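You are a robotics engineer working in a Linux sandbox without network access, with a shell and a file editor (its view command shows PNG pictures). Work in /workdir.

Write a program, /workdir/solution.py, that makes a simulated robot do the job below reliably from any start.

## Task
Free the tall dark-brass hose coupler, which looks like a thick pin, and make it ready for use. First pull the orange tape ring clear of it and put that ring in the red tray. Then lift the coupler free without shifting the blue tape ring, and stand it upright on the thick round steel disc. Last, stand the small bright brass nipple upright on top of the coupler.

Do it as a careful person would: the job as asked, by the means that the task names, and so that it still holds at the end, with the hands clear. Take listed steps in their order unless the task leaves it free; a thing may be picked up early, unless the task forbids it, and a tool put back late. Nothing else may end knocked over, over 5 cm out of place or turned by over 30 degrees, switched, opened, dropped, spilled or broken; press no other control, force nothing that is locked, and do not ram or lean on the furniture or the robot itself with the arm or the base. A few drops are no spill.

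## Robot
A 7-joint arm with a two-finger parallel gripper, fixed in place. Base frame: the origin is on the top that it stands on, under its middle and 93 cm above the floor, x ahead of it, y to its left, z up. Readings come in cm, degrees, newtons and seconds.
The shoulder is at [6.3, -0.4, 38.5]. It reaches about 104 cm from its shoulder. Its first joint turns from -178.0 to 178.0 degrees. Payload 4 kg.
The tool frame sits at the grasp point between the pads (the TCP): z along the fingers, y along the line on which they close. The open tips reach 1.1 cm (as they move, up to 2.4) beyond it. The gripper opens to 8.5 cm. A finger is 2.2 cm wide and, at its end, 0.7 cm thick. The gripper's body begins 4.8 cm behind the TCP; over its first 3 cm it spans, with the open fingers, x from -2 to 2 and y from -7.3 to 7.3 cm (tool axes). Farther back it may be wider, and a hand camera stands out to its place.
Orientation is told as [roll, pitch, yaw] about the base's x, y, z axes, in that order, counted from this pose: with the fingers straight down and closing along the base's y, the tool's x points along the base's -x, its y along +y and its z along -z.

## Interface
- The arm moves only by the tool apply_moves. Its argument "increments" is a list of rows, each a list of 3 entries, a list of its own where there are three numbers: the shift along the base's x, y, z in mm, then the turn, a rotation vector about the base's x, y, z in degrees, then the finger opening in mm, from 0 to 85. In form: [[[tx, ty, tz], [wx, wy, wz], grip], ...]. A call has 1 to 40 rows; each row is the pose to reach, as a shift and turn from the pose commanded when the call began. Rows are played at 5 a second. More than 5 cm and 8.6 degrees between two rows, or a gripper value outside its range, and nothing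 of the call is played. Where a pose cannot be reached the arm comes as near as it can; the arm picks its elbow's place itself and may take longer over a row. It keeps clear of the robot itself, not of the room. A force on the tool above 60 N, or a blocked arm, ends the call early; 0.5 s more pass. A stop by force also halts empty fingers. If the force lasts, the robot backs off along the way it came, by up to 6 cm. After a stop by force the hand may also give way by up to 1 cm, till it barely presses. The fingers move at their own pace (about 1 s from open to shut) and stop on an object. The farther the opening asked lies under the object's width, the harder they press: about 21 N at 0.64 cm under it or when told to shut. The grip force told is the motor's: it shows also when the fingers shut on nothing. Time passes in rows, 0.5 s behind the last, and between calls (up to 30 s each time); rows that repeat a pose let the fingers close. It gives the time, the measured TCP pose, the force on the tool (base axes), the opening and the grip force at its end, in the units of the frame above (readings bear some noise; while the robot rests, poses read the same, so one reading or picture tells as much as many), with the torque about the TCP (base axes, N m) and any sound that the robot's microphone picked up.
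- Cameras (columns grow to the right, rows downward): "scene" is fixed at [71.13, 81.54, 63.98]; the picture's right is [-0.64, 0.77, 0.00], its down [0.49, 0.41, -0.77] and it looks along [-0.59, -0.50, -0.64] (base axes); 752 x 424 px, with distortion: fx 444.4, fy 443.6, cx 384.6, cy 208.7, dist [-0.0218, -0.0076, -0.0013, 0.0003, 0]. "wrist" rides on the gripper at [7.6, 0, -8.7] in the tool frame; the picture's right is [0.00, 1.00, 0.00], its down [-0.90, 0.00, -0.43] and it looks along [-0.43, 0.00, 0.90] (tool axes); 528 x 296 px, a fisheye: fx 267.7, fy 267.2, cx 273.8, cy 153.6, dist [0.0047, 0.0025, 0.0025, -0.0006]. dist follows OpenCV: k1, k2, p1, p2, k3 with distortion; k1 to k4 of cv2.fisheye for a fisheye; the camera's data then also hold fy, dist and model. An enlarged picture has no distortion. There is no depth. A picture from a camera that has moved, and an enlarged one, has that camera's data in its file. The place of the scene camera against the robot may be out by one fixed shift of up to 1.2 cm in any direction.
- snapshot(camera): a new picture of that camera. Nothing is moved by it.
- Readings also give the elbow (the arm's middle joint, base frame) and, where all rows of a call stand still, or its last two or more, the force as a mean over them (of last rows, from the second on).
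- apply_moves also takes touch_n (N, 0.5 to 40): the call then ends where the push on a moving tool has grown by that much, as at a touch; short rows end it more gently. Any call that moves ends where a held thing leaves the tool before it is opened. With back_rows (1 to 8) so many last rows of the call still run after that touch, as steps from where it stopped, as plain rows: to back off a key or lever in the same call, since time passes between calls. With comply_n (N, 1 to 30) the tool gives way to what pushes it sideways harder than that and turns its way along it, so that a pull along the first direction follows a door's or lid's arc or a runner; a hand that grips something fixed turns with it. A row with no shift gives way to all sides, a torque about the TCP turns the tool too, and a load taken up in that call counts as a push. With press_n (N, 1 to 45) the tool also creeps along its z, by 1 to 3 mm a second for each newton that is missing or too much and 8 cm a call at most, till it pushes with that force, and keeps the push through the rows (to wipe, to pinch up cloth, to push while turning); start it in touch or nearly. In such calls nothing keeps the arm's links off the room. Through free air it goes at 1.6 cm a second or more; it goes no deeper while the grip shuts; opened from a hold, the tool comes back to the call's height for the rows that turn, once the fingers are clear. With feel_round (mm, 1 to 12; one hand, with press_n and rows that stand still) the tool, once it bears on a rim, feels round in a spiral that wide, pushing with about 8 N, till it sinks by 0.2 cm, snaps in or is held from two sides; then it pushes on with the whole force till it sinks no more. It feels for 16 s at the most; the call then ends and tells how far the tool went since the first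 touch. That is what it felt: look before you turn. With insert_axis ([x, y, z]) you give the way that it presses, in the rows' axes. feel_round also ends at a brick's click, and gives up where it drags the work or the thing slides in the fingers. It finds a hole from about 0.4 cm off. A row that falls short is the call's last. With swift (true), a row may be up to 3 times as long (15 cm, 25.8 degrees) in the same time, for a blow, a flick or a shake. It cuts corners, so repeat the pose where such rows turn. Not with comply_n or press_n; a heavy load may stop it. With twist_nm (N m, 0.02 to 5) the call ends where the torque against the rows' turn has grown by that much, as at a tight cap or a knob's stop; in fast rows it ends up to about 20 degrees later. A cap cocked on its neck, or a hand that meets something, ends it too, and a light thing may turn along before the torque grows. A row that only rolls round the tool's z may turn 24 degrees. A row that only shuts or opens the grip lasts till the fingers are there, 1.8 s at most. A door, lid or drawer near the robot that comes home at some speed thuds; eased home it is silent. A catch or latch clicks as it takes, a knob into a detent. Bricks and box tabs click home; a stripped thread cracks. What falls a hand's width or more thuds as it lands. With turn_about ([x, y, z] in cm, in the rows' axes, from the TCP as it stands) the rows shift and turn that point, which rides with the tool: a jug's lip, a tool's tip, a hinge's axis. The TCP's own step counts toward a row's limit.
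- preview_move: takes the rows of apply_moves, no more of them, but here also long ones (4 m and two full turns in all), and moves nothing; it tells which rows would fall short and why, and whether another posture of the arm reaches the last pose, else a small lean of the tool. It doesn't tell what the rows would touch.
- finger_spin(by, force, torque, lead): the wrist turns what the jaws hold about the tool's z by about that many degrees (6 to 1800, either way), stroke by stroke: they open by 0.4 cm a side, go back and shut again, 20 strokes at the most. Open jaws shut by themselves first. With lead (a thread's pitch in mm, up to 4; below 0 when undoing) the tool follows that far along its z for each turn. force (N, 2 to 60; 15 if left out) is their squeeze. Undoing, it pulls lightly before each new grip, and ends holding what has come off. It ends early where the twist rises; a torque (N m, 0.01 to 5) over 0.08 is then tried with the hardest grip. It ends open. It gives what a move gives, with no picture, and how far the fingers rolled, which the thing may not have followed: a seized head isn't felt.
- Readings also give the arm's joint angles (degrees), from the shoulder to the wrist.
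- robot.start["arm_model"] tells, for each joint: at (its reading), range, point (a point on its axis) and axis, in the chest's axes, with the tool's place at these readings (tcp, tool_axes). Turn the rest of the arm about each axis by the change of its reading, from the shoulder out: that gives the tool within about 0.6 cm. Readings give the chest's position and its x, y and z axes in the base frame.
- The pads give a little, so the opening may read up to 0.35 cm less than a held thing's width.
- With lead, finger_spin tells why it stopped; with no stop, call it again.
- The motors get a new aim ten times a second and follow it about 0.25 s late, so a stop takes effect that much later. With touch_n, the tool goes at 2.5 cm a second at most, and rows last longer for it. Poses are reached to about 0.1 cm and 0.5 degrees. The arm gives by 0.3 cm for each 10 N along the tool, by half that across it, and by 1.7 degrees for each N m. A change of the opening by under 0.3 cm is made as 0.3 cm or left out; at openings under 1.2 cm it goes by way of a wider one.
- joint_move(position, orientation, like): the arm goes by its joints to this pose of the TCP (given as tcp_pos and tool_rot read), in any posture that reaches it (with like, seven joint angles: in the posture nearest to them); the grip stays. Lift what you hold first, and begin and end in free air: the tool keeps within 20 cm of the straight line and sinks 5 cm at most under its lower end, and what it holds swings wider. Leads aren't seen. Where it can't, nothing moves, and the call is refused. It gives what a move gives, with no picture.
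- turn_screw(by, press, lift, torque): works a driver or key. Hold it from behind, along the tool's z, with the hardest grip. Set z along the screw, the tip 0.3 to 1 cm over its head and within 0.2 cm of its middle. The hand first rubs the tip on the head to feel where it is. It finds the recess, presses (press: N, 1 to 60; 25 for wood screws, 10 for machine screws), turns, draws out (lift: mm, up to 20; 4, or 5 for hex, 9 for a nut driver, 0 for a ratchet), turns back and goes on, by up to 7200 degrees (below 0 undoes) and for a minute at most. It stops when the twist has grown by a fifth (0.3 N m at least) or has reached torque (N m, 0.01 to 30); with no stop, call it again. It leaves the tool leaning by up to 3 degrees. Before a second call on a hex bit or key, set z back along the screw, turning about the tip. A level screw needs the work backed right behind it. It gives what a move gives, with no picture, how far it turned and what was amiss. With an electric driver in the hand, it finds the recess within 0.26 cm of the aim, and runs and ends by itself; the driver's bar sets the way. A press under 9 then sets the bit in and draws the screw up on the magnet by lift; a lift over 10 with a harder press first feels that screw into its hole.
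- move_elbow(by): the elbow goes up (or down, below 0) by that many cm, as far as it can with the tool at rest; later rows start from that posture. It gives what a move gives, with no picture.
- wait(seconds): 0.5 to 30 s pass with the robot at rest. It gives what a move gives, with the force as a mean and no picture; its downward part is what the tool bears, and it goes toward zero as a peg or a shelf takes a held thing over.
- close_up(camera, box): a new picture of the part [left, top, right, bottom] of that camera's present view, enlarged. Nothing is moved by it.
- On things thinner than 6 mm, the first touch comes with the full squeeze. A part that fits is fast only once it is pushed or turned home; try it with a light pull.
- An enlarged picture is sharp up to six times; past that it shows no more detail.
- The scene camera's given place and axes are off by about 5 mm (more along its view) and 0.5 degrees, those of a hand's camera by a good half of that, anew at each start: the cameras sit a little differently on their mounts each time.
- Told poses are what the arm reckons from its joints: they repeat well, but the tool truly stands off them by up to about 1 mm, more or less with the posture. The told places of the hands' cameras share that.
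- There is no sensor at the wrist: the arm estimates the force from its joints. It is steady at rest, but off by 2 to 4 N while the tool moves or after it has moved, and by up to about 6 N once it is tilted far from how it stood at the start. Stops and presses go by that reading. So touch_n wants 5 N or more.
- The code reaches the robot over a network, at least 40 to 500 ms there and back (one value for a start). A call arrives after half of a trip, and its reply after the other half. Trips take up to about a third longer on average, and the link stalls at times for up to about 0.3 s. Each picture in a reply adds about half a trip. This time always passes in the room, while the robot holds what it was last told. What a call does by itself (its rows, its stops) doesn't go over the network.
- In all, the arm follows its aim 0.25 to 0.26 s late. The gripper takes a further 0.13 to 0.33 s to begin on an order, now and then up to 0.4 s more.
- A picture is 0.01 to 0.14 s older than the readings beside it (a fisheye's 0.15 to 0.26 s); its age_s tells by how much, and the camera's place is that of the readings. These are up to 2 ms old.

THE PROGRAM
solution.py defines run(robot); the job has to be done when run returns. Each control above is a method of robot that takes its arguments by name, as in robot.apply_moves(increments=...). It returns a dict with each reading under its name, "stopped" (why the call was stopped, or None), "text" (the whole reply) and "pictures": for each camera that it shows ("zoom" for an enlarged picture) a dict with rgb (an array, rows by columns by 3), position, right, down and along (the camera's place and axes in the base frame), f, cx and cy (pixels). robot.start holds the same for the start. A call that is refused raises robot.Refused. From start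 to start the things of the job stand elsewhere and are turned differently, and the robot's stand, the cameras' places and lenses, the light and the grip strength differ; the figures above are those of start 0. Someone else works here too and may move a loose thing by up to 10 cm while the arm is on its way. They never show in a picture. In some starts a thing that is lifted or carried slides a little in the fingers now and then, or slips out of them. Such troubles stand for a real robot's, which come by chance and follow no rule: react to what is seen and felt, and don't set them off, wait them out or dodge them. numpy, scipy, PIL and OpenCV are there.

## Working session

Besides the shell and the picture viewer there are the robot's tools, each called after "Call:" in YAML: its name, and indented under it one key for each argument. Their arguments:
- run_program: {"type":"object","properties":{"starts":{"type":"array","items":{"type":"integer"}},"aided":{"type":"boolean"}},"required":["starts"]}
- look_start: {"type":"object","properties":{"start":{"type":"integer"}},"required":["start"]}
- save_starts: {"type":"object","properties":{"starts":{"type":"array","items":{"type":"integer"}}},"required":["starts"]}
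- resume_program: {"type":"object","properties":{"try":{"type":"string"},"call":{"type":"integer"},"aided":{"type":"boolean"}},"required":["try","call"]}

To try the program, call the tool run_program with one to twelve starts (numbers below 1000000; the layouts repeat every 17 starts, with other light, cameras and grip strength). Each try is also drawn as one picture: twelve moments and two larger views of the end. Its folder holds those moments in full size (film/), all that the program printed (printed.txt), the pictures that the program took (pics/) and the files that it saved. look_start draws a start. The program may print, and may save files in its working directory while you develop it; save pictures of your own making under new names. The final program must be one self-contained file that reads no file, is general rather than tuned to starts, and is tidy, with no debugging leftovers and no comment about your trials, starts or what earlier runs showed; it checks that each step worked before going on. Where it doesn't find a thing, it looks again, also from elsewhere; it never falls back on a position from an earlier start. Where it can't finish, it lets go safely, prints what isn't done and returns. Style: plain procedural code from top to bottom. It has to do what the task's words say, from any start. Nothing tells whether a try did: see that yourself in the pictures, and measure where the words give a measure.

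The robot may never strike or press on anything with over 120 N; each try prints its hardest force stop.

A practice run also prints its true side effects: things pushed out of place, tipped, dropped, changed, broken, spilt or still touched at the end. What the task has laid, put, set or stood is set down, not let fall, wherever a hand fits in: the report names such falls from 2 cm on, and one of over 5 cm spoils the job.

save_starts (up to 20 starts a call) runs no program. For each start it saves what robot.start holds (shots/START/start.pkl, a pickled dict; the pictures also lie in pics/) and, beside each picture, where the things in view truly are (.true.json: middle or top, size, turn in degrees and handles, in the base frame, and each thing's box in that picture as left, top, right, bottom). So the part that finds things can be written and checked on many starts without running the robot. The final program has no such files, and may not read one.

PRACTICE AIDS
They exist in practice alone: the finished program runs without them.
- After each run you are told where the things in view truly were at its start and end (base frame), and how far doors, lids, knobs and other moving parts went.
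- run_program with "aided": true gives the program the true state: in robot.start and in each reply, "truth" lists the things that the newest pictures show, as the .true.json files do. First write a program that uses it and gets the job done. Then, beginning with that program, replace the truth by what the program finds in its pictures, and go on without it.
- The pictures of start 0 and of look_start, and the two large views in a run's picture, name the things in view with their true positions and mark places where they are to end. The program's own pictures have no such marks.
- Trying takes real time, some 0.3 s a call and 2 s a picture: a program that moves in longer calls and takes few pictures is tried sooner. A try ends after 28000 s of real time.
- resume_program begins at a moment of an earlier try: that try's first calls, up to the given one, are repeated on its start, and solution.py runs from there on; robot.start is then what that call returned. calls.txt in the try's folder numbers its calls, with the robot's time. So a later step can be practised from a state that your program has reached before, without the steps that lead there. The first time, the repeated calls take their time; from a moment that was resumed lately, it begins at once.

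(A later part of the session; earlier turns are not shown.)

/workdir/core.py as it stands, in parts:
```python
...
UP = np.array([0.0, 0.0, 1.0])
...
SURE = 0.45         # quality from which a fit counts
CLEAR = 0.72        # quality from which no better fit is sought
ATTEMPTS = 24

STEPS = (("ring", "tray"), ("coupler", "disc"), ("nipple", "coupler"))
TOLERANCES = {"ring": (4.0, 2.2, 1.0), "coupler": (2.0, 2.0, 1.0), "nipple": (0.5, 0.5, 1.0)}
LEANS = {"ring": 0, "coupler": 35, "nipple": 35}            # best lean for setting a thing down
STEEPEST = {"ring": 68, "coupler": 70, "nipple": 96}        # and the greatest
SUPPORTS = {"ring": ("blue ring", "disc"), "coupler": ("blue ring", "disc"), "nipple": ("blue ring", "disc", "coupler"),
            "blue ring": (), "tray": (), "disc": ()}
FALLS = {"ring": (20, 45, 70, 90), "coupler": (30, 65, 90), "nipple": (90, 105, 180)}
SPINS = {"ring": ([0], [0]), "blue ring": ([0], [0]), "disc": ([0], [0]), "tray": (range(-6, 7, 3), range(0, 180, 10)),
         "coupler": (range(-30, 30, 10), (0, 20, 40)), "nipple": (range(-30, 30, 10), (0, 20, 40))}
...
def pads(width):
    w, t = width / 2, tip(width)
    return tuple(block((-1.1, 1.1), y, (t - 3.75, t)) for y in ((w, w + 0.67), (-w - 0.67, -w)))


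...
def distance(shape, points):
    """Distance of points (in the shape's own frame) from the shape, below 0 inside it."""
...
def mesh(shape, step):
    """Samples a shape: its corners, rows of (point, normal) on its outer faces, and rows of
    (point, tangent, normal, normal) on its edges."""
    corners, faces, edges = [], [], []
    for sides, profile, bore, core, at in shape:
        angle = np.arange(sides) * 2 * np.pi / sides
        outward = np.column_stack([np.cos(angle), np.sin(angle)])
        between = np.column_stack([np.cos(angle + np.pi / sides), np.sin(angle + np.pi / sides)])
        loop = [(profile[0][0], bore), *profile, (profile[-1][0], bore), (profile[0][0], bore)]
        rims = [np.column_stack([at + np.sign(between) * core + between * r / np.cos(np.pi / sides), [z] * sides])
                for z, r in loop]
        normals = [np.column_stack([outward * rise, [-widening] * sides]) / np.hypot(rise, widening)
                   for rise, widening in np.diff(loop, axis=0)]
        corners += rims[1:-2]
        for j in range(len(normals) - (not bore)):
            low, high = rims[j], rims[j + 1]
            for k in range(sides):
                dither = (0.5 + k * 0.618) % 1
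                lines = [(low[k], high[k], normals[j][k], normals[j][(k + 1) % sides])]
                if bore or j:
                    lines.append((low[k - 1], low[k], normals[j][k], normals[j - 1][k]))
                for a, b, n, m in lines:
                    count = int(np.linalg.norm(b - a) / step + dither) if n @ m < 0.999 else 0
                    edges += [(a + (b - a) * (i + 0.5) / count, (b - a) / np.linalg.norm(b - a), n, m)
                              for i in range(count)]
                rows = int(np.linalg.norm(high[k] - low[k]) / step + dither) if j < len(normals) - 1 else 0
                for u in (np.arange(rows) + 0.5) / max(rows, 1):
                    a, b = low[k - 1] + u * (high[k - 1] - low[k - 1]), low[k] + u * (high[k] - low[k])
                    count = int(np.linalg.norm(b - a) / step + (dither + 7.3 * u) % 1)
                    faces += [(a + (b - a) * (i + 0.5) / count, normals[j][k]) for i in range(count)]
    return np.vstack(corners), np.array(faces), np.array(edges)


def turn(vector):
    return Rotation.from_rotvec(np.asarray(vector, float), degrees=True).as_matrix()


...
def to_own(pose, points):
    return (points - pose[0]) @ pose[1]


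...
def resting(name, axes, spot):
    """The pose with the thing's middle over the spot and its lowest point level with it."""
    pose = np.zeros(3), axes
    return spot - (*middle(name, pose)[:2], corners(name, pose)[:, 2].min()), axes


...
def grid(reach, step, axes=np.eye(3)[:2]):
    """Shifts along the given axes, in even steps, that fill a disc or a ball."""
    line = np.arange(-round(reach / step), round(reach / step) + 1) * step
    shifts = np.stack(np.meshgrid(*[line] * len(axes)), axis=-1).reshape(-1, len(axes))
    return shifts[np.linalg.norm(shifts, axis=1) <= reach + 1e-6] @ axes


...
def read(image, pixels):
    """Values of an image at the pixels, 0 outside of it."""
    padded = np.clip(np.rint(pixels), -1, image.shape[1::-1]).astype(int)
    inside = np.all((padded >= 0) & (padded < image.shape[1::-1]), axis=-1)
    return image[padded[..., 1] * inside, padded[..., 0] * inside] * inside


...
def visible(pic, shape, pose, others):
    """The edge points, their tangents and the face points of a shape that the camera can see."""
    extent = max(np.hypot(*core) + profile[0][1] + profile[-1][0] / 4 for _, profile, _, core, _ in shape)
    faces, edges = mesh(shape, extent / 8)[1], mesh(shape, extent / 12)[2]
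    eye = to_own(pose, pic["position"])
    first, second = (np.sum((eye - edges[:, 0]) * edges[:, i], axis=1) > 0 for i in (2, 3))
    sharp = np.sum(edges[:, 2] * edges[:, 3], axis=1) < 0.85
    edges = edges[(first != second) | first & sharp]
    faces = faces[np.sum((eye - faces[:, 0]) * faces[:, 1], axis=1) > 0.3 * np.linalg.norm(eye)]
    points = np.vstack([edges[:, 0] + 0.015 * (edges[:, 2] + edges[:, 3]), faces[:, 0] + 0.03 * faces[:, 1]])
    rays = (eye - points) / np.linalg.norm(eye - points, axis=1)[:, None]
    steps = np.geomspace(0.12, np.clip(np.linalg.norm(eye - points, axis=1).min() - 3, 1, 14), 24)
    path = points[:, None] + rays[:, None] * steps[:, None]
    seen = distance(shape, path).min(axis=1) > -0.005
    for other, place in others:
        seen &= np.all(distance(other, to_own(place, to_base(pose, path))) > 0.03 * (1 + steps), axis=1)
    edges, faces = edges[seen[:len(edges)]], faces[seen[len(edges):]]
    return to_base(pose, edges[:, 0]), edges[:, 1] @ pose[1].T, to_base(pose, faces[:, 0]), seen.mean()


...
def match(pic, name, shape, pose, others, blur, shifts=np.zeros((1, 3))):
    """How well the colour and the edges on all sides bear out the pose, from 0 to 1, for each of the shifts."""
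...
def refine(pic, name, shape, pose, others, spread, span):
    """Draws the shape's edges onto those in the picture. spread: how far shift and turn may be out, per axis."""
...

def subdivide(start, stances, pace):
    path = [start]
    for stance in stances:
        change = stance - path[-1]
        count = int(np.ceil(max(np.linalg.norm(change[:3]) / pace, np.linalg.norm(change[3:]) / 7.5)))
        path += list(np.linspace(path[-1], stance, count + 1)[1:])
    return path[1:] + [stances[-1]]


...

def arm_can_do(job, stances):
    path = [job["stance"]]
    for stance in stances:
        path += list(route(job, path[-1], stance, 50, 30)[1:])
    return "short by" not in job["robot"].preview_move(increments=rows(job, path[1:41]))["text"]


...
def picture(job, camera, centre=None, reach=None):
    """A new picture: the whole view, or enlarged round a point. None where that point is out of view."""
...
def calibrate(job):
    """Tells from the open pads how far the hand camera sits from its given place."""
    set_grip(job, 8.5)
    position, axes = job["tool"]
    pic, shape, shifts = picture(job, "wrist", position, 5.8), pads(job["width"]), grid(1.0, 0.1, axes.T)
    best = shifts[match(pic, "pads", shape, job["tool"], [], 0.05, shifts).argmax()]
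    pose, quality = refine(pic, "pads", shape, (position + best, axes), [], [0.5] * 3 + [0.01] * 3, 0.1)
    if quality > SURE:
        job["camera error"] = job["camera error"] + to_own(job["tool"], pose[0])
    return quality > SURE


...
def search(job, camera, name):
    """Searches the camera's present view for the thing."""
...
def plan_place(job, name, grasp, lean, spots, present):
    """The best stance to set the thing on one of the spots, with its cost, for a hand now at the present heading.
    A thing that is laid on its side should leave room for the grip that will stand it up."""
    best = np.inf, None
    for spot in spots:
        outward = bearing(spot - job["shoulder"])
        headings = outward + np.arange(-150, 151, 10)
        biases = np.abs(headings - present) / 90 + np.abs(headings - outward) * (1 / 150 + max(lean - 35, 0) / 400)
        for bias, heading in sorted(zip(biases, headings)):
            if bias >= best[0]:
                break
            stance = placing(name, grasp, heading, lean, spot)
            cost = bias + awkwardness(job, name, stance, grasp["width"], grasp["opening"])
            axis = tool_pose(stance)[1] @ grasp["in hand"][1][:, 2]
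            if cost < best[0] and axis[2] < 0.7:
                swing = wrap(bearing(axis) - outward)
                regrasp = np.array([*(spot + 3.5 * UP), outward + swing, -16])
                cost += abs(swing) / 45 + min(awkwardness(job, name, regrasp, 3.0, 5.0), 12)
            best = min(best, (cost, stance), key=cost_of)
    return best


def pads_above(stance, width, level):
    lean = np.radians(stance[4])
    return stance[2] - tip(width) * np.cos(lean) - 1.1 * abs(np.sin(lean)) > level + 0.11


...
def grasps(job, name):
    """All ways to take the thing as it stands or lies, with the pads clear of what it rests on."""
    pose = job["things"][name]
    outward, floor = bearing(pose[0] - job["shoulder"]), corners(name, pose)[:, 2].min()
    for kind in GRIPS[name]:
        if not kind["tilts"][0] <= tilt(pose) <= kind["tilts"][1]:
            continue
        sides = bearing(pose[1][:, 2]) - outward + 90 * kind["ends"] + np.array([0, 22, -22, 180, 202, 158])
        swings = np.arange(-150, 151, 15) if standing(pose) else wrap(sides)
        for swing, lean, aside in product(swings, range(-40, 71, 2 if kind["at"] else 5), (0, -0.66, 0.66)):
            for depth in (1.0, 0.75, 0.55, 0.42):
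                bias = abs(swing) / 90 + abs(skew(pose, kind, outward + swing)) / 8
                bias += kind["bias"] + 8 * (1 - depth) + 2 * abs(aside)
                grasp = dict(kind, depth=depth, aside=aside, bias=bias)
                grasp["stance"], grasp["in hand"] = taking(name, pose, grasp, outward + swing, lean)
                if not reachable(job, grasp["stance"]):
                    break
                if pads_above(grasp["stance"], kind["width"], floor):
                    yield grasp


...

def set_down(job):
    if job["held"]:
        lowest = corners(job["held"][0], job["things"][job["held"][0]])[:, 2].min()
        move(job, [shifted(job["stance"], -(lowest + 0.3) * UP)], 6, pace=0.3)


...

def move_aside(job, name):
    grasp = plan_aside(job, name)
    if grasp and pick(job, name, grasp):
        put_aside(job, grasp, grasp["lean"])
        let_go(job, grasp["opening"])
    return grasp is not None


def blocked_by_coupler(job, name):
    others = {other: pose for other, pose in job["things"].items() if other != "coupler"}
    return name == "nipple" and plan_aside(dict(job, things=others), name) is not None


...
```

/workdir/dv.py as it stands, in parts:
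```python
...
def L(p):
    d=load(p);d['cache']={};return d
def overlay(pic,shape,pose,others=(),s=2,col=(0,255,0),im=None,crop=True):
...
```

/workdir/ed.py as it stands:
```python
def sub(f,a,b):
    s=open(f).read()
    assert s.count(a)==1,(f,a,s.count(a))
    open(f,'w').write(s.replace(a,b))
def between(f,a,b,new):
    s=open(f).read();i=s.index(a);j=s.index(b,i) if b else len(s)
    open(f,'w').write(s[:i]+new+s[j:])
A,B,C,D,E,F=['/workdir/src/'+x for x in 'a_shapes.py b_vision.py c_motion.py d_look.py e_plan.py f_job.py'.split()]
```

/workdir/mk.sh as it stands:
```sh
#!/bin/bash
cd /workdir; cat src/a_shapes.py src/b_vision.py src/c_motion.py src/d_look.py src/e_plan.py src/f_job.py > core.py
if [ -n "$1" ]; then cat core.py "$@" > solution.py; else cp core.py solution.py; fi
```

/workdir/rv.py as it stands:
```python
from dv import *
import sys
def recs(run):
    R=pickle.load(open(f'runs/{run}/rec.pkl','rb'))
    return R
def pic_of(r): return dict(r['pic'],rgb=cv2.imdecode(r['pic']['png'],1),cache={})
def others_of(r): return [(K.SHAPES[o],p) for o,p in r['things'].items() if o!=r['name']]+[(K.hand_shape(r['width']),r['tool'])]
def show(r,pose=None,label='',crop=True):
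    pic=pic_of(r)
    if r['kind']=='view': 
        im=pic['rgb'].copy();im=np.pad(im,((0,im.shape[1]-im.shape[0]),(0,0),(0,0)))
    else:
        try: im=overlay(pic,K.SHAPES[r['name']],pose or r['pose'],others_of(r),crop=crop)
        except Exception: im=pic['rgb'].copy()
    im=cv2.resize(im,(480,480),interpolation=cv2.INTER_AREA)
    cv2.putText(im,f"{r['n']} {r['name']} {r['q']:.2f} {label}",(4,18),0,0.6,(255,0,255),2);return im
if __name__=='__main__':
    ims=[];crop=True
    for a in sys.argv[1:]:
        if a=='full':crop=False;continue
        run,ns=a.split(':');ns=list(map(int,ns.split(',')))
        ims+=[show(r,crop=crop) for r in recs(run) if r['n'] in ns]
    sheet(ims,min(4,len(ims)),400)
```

View /workdir/m.png

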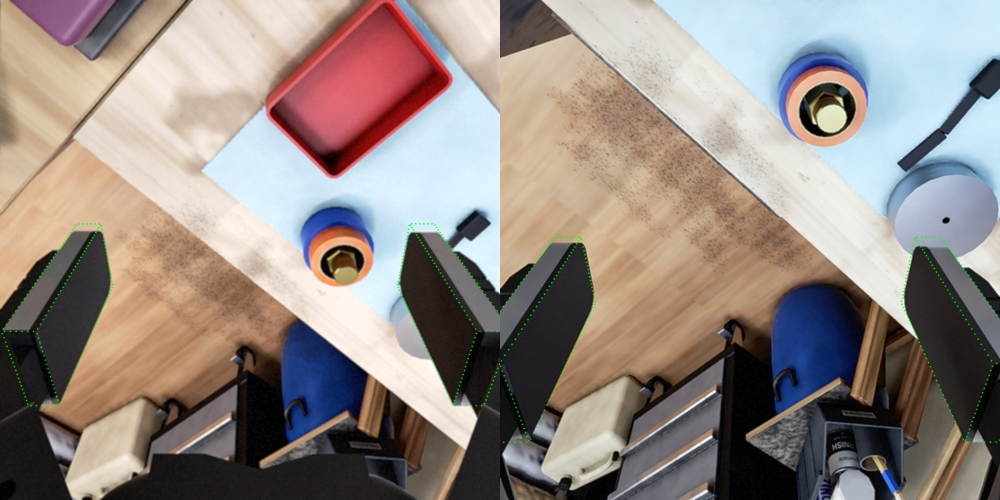

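```bash
cd /workdir && cat > cal.py <<'EOF'
from rv import *
import time,sys,os
def cal(pic,tool,width,R):
    position,axes=tool;shape=K.pads(width);shifts=K.grid(R,0.1,axes.T)
    sc=K.match(pic,'pads',shape,tool,[],0.05,shifts);best=shifts[sc.argmax()]
    pose,q=K.refine(pic,'pads',shape,(position+best,axes),[],[0.5]*3+[0.01]*3,0.1)
    far=np.linalg.norm(shifts-best,axis=1)>0.5
    return pose,q,K.to_own(tool,pose[0]).round(2),sc.max().round(2),sc[far].max().round(2)
def cases():
    for run in sorted(glob.glob('runs/01[037]_start*')):
        f=run+'/pics/002_zoom.png'
        if os.path.exists(f) and os.path.exists(run+'/rec.pkl'):
            R=recs(run[5:]);yield run[5:],L(f),R[0]['tool'],R[0]['width'],R
if __name__=='__main__':
    ims=[]
    for run,pic,tool,w,R in cases():
        r=cal(pic,tool,w,1.5)
        print(run,w,round(r[1],2),*r[2:])
        if run in('017_start8','017_start7','013_start10'):
            im=overlay(pic,K.pads(w),r[0],crop=False,s=3);h,W=im.shape[:2];ims.append(im[int(.38*h):int(.9*h),:int(.28*W)]);ims.append(im[int(.38*h):int(.9*h),-int(.28*W):])
    cv2.imwrite('m.png',np.hstack([cv2.resize(i,(260,480),interpolation=cv2.INTER_AREA) for i in ims])[...,::-1])
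EOF
OMP_NUM_THREADS=1 python cal.py
```

```text
010_start10 8.52 0.55 [ 0.27 -0.36  0.39] 0.45 0.34
010_start12 8.51 0.59 [ 0.21 -0.12 -0.08] 0.46 0.34
010_start13 8.53 0.5 [-0.24  0.13  0.28] 0.42 0.35
010_start14 8.52 0.63 [-0.03  0.08 -0.31] 0.57 0.35
010_start16 8.5 0.61 [ 0.13  0.01 -0.25] 0.56 0.35
010_start3 8.53 0.6 [ 0.14 -0.1  -0.37] 0.47 0.32
013_start10 8.52 0.55 [ 0.27 -0.36  0.39] 0.45 0.34
013_start2 8.53 0.58 [-0.13 -0.14 -0.16] 0.48 0.37
013_start4 8.51 0.56 [-0.08 -0.15  0.33] 0.44 0.39
013_start5 8.5 0.57 [ 0.14 -0.25  0.11] 0.4 0.3
017_start0 8.51 0.53 [-0.1   0.12  0.14] 0.42 0.32
017_start1 8.52 0.59 [ 0.13 -0.05  0.31] 0.48 0.39
017_start3 8.53 0.6 [ 0.14 -0.1  -0.37] 0.47 0.32
017_start6 8.5 0.63 [ 0.07 -0.05 -0.41] 0.47 0.38
017_start7 8.53 0.62 [ 0.32  0.12 -0.21] 0.56 0.36
017_start8 8.52 0.51 [ 0.48 -0.09 -1.09] 0.45 0.34
```

View /workdir/m.png

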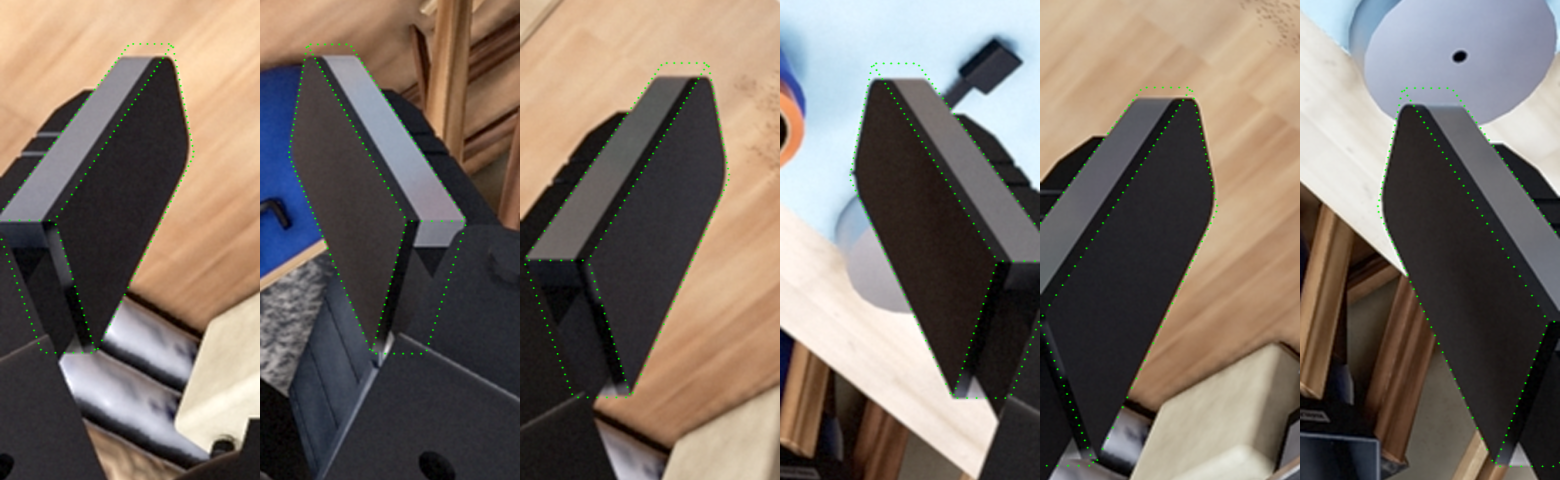

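```bash
cd /workdir && python - <<'EOF'
from ed import *
sub(D,'''picture(job, "wrist", position, 5.8), pads(job["width"]), grid(1.0, 0.1, axes.T)
    best = shifts[match(pic, "pads", shape, job["tool"], [], 0.05, shifts).argmax()]''','''picture(job, "wrist", position, 6.5), pads(job["width"]), grid(1.9, 0.1, axes.T)
    scores = [match(pic, "pads", shape, job["tool"], [], 0.05, some) for some in np.array_split(shifts, 8)]
    best = shifts[np.concatenate(scores).argmax()]''')
sub(D,'''    if quality > SURE:
        job["camera error"] = job["camera error"] + to_own(job["tool"], pose[0])
    return quality > SURE''','''    if quality > 0.4:
        job["camera error"] = to_own(job["tool"], pose[0])
    return quality > 0.4''')
EOF
python - <<'EOF'
import glob,re
from collections import Counter
import numpy as np
for f in sorted(glob.glob('/workdir/runs/*/log.txt')):
    out=[];cur=None
    for l in open(f):
        m=re.match(r"\[ *(\d+) +([\d.]+)\] (.*)",l)
        if not m: continue
        t=float(m[2]);s=m[3]
        if s.startswith('plan_pick') and "'width'" in s: g=re.search(r"'width': ([\d.]+)",s)[1]
        if s.startswith('pick (') and 'True' in s: cur=[s.split("'")[1][0].upper()+(g if g not in('6.4','2.4','1.4') else ''),t,''];out.append(cur)
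        elif cur and 'left the tool' in s: cur[2]+=f'!{t-cur[1]:.0f}s'
        elif cur and s.startswith('DROP'): cur[2]+='d'
        elif cur and s.startswith('in hand'):
            sh=np.array(eval(re.search(r"shift (\[.*?\])",s)[1]))
            if np.linalg.norm(sh)>0.2: cur[2]+='~'+str(sh.round(1).tolist()).replace(' ','')
    if out: print(f.split('/')[-2],' '.join(o[0]+o[2] for o in out))
EOF
```

```text
007_start0 R C N
007_start5 R C N
008_start1 Rd
008_start2 Rd R Cd C~[0.3,-0.1,-0.6] N N~[0.2,-0.0,-0.4]
008_start3 Rd R Cd C3.0 N!6s
008_start4 Rd R!2s R!2s R0.9~[-0.2,0.1,-0.0] Cd C7.0 C3.0 C3.0!5s C3.0!3s C3.0 C3.0 C3.0 C3.0 C3.0 C3.0!2s
010_start10 R C N!6s C C
010_start12 R C!2s C!2s C Nd
010_start13 R C Nd C C~[-1.2,0.0,0.9] C
010_start14 R C Nd C C C C
010_start16 R C Nd C~[1.1,-0.0,-1.5]~[0.4,0.1,-0.6]
010_start3 R C Nd
011_start10 R C Nd
011_start13 R C Nd!77s
011_start14 R C Nd N3.0 N N N N N N N N N N N N N N N N N N N N
011_start16 R C Nd N N N N N N N N N N N N N N N N N N N N N
013_start10 R C
013_start2 R C Nd N2.2 N2.2
013_start4 R C Nd
013_start5 R C Nd
015_start10 R C Nd N3.0!2s N3.0!4s C!4s N3.0 C3.0 N2.2
015_start4 R C Nd N2.2
015_start5 R C Nd N2.2
016_start10 N
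017_start0 Rd R Cd C3.0 N
017_start1 Rd R0.9 C!2s C!2s C N
017_start3 Rd R!2s R!9s R0.9 Cd C3.0!8s C3.0!4s C7.0 C3.0!2s C3.0!4s C3.0 N
017_start6 Rd R Cd C N
017_start7 Rd R0.9 Cd C3.0 C3.0~[-0.3,-0.1,0.0] N!5s N2.2 N2.2
017_start8 Rd R Cd C3.0
```

```bash
cd /workdir && grep -n "STOP" runs/017_start8/log.txt | cut -c1-60,170-260 | tail -12; ls runs/017_start8/pics/*wrist.png | tail -12 | xargs -n1 basename | tr '\n' ' '; python - <<'EOF'
import cv2,numpy as np,glob
fs=sorted(glob.glob('/workdir/runs/017_start8/film/*'));print([f.split('/')[-1] for f in fs])
ims=[cv2.imread(f) for f in fs[-6:-2]]
ims=[cv2.resize(i,(640,int(640*i.shape[0]/i.shape[1]))) for i in ims]
cv2.imwrite('/workdir/m.png',np.vstack([np.hstack(ims[:2]),np.hstack(ims[2:])]))
EOF
```

```text
63:[ 73  127.2]    STOP stopped in row 8: the force on the tgot [2.66, 55.17, 4.31] 5.92 [0.8, -0.8, 0.0] []
137:[160  301.9]    STOP stopped in row 10: the force on thel got [30.78, 66.54, 7.63] 3.2 [0.6, -1.3, 0.2] []
224_wrist.png 226_wrist.png 243_wrist.png 249_wrist.png 266_wrist.png 271_wrist.png 289_wrist.png 294_wrist.png 311_wrist.png 316_wrist.png 333_wrist.png 339_wrist.png ['00_0s.png', '01_9s.png', '02_48s.png', '03_75s.png', '04_101s.png', '05_132s.png', '06_184s.png', '07_229s.png', '08_291s.png', '09_362s.png', '10_499s.png', '11_558s.png']
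```

View /workdir/m.png

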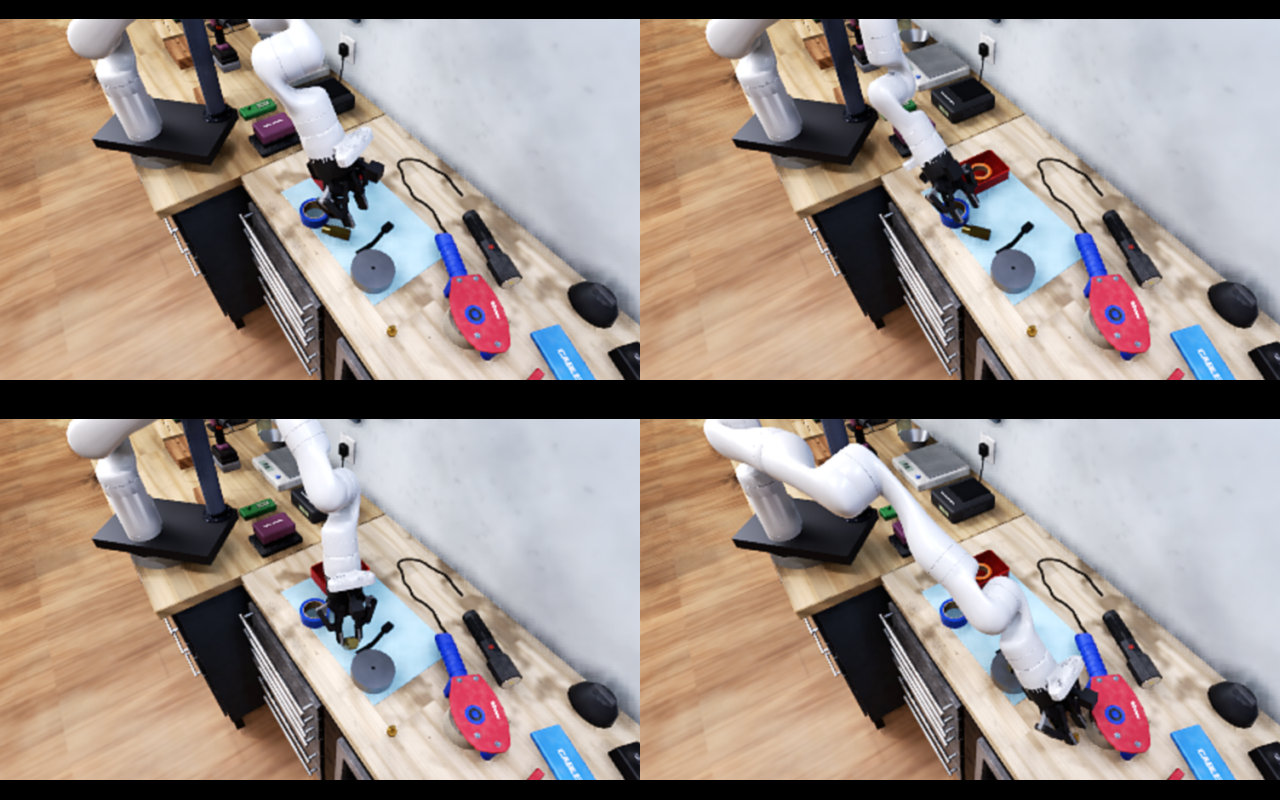

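```bash
cd /workdir && ./mk.sh && awk 'length>120{print FILENAME":"FNR": "$0}' src/*.py; python - <<'EOF'
import ast,re
s=open('/workdir/core.py').read();t=ast.parse(s)
names=[n.name for n in t.body if isinstance(n,ast.FunctionDef)]+[x.id for n in t.body if isinstance(n,ast.Assign) for x in n.targets if isinstance(x,ast.Name)]
print('unused',[n for n in names if len(re.findall(r'\b'+n+r'\b',s))<2])
for f in t.body:
    if isinstance(f,ast.FunctionDef):
        st={n.id for n in ast.walk(f) if isinstance(n,ast.Name) and isinstance(n.ctx,ast.Store)}|{a.arg for a in f.args.args}
        ld={n.id for n in ast.walk(f) if isinstance(n,ast.Name) and isinstance(n.ctx,ast.Load)}
        if st-ld-{'_'}: print(f.name,'unused locals',st-ld)
        if st&set(names): print(f.name,'shadows',st&set(names))
print(len(s.split('\n')))
EOF
```

```text
src/a_shapes.py:219:     return [resting(name, turn(UP * yaw) @ turn([0, slant, 0]), spot) for yaw in range(0, 360 if slant < 180 else 60, 15)]
src/b_vision.py:109:     sides = length[:, None] * (np.maximum((outward[:, None] * np.exp(np.arange(6) * np.pi / 3 * 1j)).real, 0) ** 4 + 0.01)
src/b_vision.py:136:             peak = (across > np.roll(across, 1, 1)) & (across >= np.roll(across, -1, 1)) & (across ** 2 > 0.8 * (xx + yy))
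unused ['run']
mesh shadows {'rows', 'corners'}
visible shadows {'place'}
1143
```

```bash
cd /workdir && python - <<'EOF'
from ed import *
sub(A,'''    return [resting(name, turn(UP * yaw) @ turn([0, slant, 0]), spot) for yaw in range(0, 360 if slant < 180 else 60, 15)]''',
'''    yaws = range(0, 360 if slant < 180 else 60, 15)
    return [resting(name, turn(UP * yaw) @ turn([0, slant, 0]), spot) for yaw in yaws]''')
sub(B,'''    sides = length[:, None] * (np.maximum((outward[:, None] * np.exp(np.arange(6) * np.pi / 3 * 1j)).real, 0) ** 4 + 0.01)''',
'''    facing = (outward[:, None] * np.exp(np.arange(6) * np.pi / 3 * 1j)).real
    sides = length[:, None] * (np.maximum(facing, 0) ** 4 + 0.01)''')
sub(B,'''            peak = (across > np.roll(across, 1, 1)) & (across >= np.roll(across, -1, 1)) & (across ** 2 > 0.8 * (xx + yy))
''','''            peak = (across > np.roll(across, 1, 1)) & (across >= np.roll(across, -1, 1))
            peak &= across ** 2 > 0.8 * (xx + yy)
''')
sub(B,'''    for other, place in others:
        seen &= np.all(distance(other, to_own(place, to''','''    for other, its_pose in others:
        seen &= np.all(distance(other, to_own(its_pose, to''')
sub(A,'''    corners, faces, edges = [], [], []''','''    outline, faces, edges = [], [], []''')
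sub(A,'''        corners += rims[1:-2]''','''        outline += rims[1:-2]''')
sub(A,'''    return np.vstack(corners), np''','''    return np.vstack(outline), np''')
sub(A,'''                rows = int(np.linalg.norm(high[k] - low[k]) / step + dither) if j < len(normals) - 1 else 0
                for u in (np.arange(rows) + 0.5) / max(rows, 1):''','''                bands = int(np.linalg.norm(high[k] - low[k]) / step + dither) if j < len(normals) - 1 else 0
                for u in (np.arange(bands) + 0.5) / max(bands, 1):''')
sub(A,'''ATTEMPTS = 24
''','''BACK_LEAN = -16     # lean at which a lying thing is taken in order to stand it up
ATTEMPTS = 24
''')
sub(E,'outward + swing, -16])','outward + swing, BACK_LEAN])')
sub(A,'''STEPS = (("ring", "tray"), ("coupler", "disc"), ("nipple", "coupler"))
TOLERANCES''','''STEPS = (("ring", "tray"), ("coupler", "disc"), ("nipple", "coupler"))
# Per thing: how far it may end from its goal's middle, along the goal's own axes.
TOLERANCES''')
sub(A,'''LEANS = {"ring": 0, "coupler": 35, "nipple": 35}            # best lean for setting a thing down
STEEPEST = {"ring": 68, "coupler": 70, "nipple": 96}        # and the greatest
SUPPORTS = {"ring": ("blue ring", "disc"), "coupler": ("blue ring", "disc"), "nipple": ("blue ring", "disc", "coupler"),
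            "blue ring": (), "tray": (), "disc": ()}
FALLS = {"ring": (20, 45, 70, 90), "coupler": (30, 65, 90), "nipple": (90, 105, 180)}
''','''# The best lean of the hand for setting it down, and the greatest.
LEANS = {"ring": 0, "coupler": 35, "nipple": 35}
STEEPEST = {"ring": 68, "coupler": 70, "nipple": 96}
# What it may rest on besides the bench.
SUPPORTS = {"ring": ("blue ring", "disc"), "coupler": ("blue ring", "disc"), "nipple": ("blue ring", "disc", "coupler"),
            "blue ring": (), "tray": (), "disc": ()}
# The tilts at which it is sought when it has fallen over.
FALLS = {"ring": (20, 45, 70, 90), "coupler": (30, 65, 90), "nipple": (90, 105, 180)}
# The turns about its own axis to try: round a known one, and where none is known.
''')
sub(E,'''def pads_above(stance, width, level):
''','''def pads_above(stance, width, level):
    """Whether the pads' lowest corner is clear of that level."""
''')
sub(E,'''    """All ways to take the thing as it stands or lies, with the pads clear of what it rests on."""''',
'''    """All ways to take the thing as it stands or lies, with the pads clear of what it rests on.
    Its axis crosses the pads at some depth from their ends, in their middle or aside from it."""''')
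sub(C,'''def subdivide(start, stances, pace):
''','''def subdivide(start, stances, pace):
    """The way through the stances in steps that fit a row, with the last one held for a row."""
''')
sub(C,'''def arm_can_do(job, stances):
''','''def arm_can_do(job, stances):
    """Asks the robot, without moving it, whether the hand gets through the stances."""
''')
sub(F,'''def set_down(job):
''','''def set_down(job):
    """Lowers the held thing straight down until it bears on something."""
''')
sub(F,'''def move_aside(job, name):
''','''def move_aside(job, name):
    """Moves the thing to a free part of the mat. False where there is no grasp for that."""
''')
sub(F,'''def blocked_by_coupler(job, name):
''','''def blocked_by_coupler(job, name):
    """Whether the thing is the nipple and could be taken if the coupler were out of the way."""
''')
EOF
./mk.sh; awk 'length>120{print FILENAME":"FNR": "$0}' src/*.py; python -c "import core"; ./mk.sh harness.py
```

```text
(no output)
```

Call:
run_program:
  starts: [8]
  aided: true

```text
start 8: the program ran to its end; ended at 207 s after 116 calls; force stops 0; side effects: none; picture: runs/018_start8/film.png
truly, at the start (base frame, cm): nineteen millimetre orange insulating tape middle [19.8, 55.2, 4.2], turned -45.0 degrees; red sorting tray middle [2.8, 55.2, 2.1], turned -45.0 degrees; hose coupler middle [19.8, 55.2, 3.8], turned -45.0 degrees; steel flange middle [31.4, 68.2, 1.7], turned -45.0 degrees; hose nipple middle [43.9, 74.1, 1.5], turned 102.0 degrees; thirty millimetre blue insulating tape middle [19.8, 55.2, 1.8], turned -45.0 degrees; repair mat middle [16.2, 63.6, 0.2], turned -43.0 degrees; strap buckle middle [22.0, 67.6, 1.0], turned -35.0 degrees; battery pack middle [-8.1, 32.9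, 4.6], turned 45.0 degrees; battery holder middle [-8.1, 32.9, 1.0], turned 45.0 degrees; first bench drawer middle [10.9, 56.3, -14.0], slid to 0.0 (shut 0.0, open 39.7); black cable middle [3.2, 79.8, 0.5]
truly, at the end (base frame, cm): nineteen millimetre orange insulating tape middle [2.8, 55.2, 1.7], turned -38.0 degrees; red sorting tray middle [2.8, 55.2, 2.1], turned -45.0 degrees; hose coupler middle [31.4, 68.2, 6.6], turned -51.0 degrees; steel flange middle [31.4, 68.3, 1.7], turned -45.0 degrees; hose nipple middle [31.4, 68.3, 11.6], turned 109.0 degrees; thirty millimetre blue insulating tape middle [19.8, 55.2, 1.8], turned -45.0 degrees; battery pack middle [-8.1, 32.9, 4.6], turned 45.0 degrees; battery holder middle [-8.1, 32.9, 1.0], turned 45.0 degrees; repair mat middle [16.2, 63.6, 0.2], turned -43.0 degrees; strap buckle middle [22.0, 67.6, 1.0], turned -35.0 degrees; black cable middle [3.2, 79.8, 0.5]; battery charger middle [-29.0, 43.1, 3.0], turned 45.0 degrees; first bench drawer middle [10.9, 56.3, -14.0], slid to 0.0 (shut 0.0, open 39.7); moisture meter middle [-21.7, 23.1, 1.2], turned 135.0 degrees
truly, parts that move: first bench drawer slides from 0 (shut) to 397 (open) mm: 0 at the start, 0 to 0 on the way, 0 at the end; second bench drawer slides from 0 (shut) to 397 (open) mm: 0 at the start, 0 to 0 on the way, 0 at the end; moisture meter switch turns from 0 (shut) to 50 (open) degrees: -0 at the start, -0 to -0 on the way, -0 at the end; third bench drawer slides from 0 (shut) to 397 (open) mm: 0 at the start, 0 to 0 on the way, 0 at the end
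```

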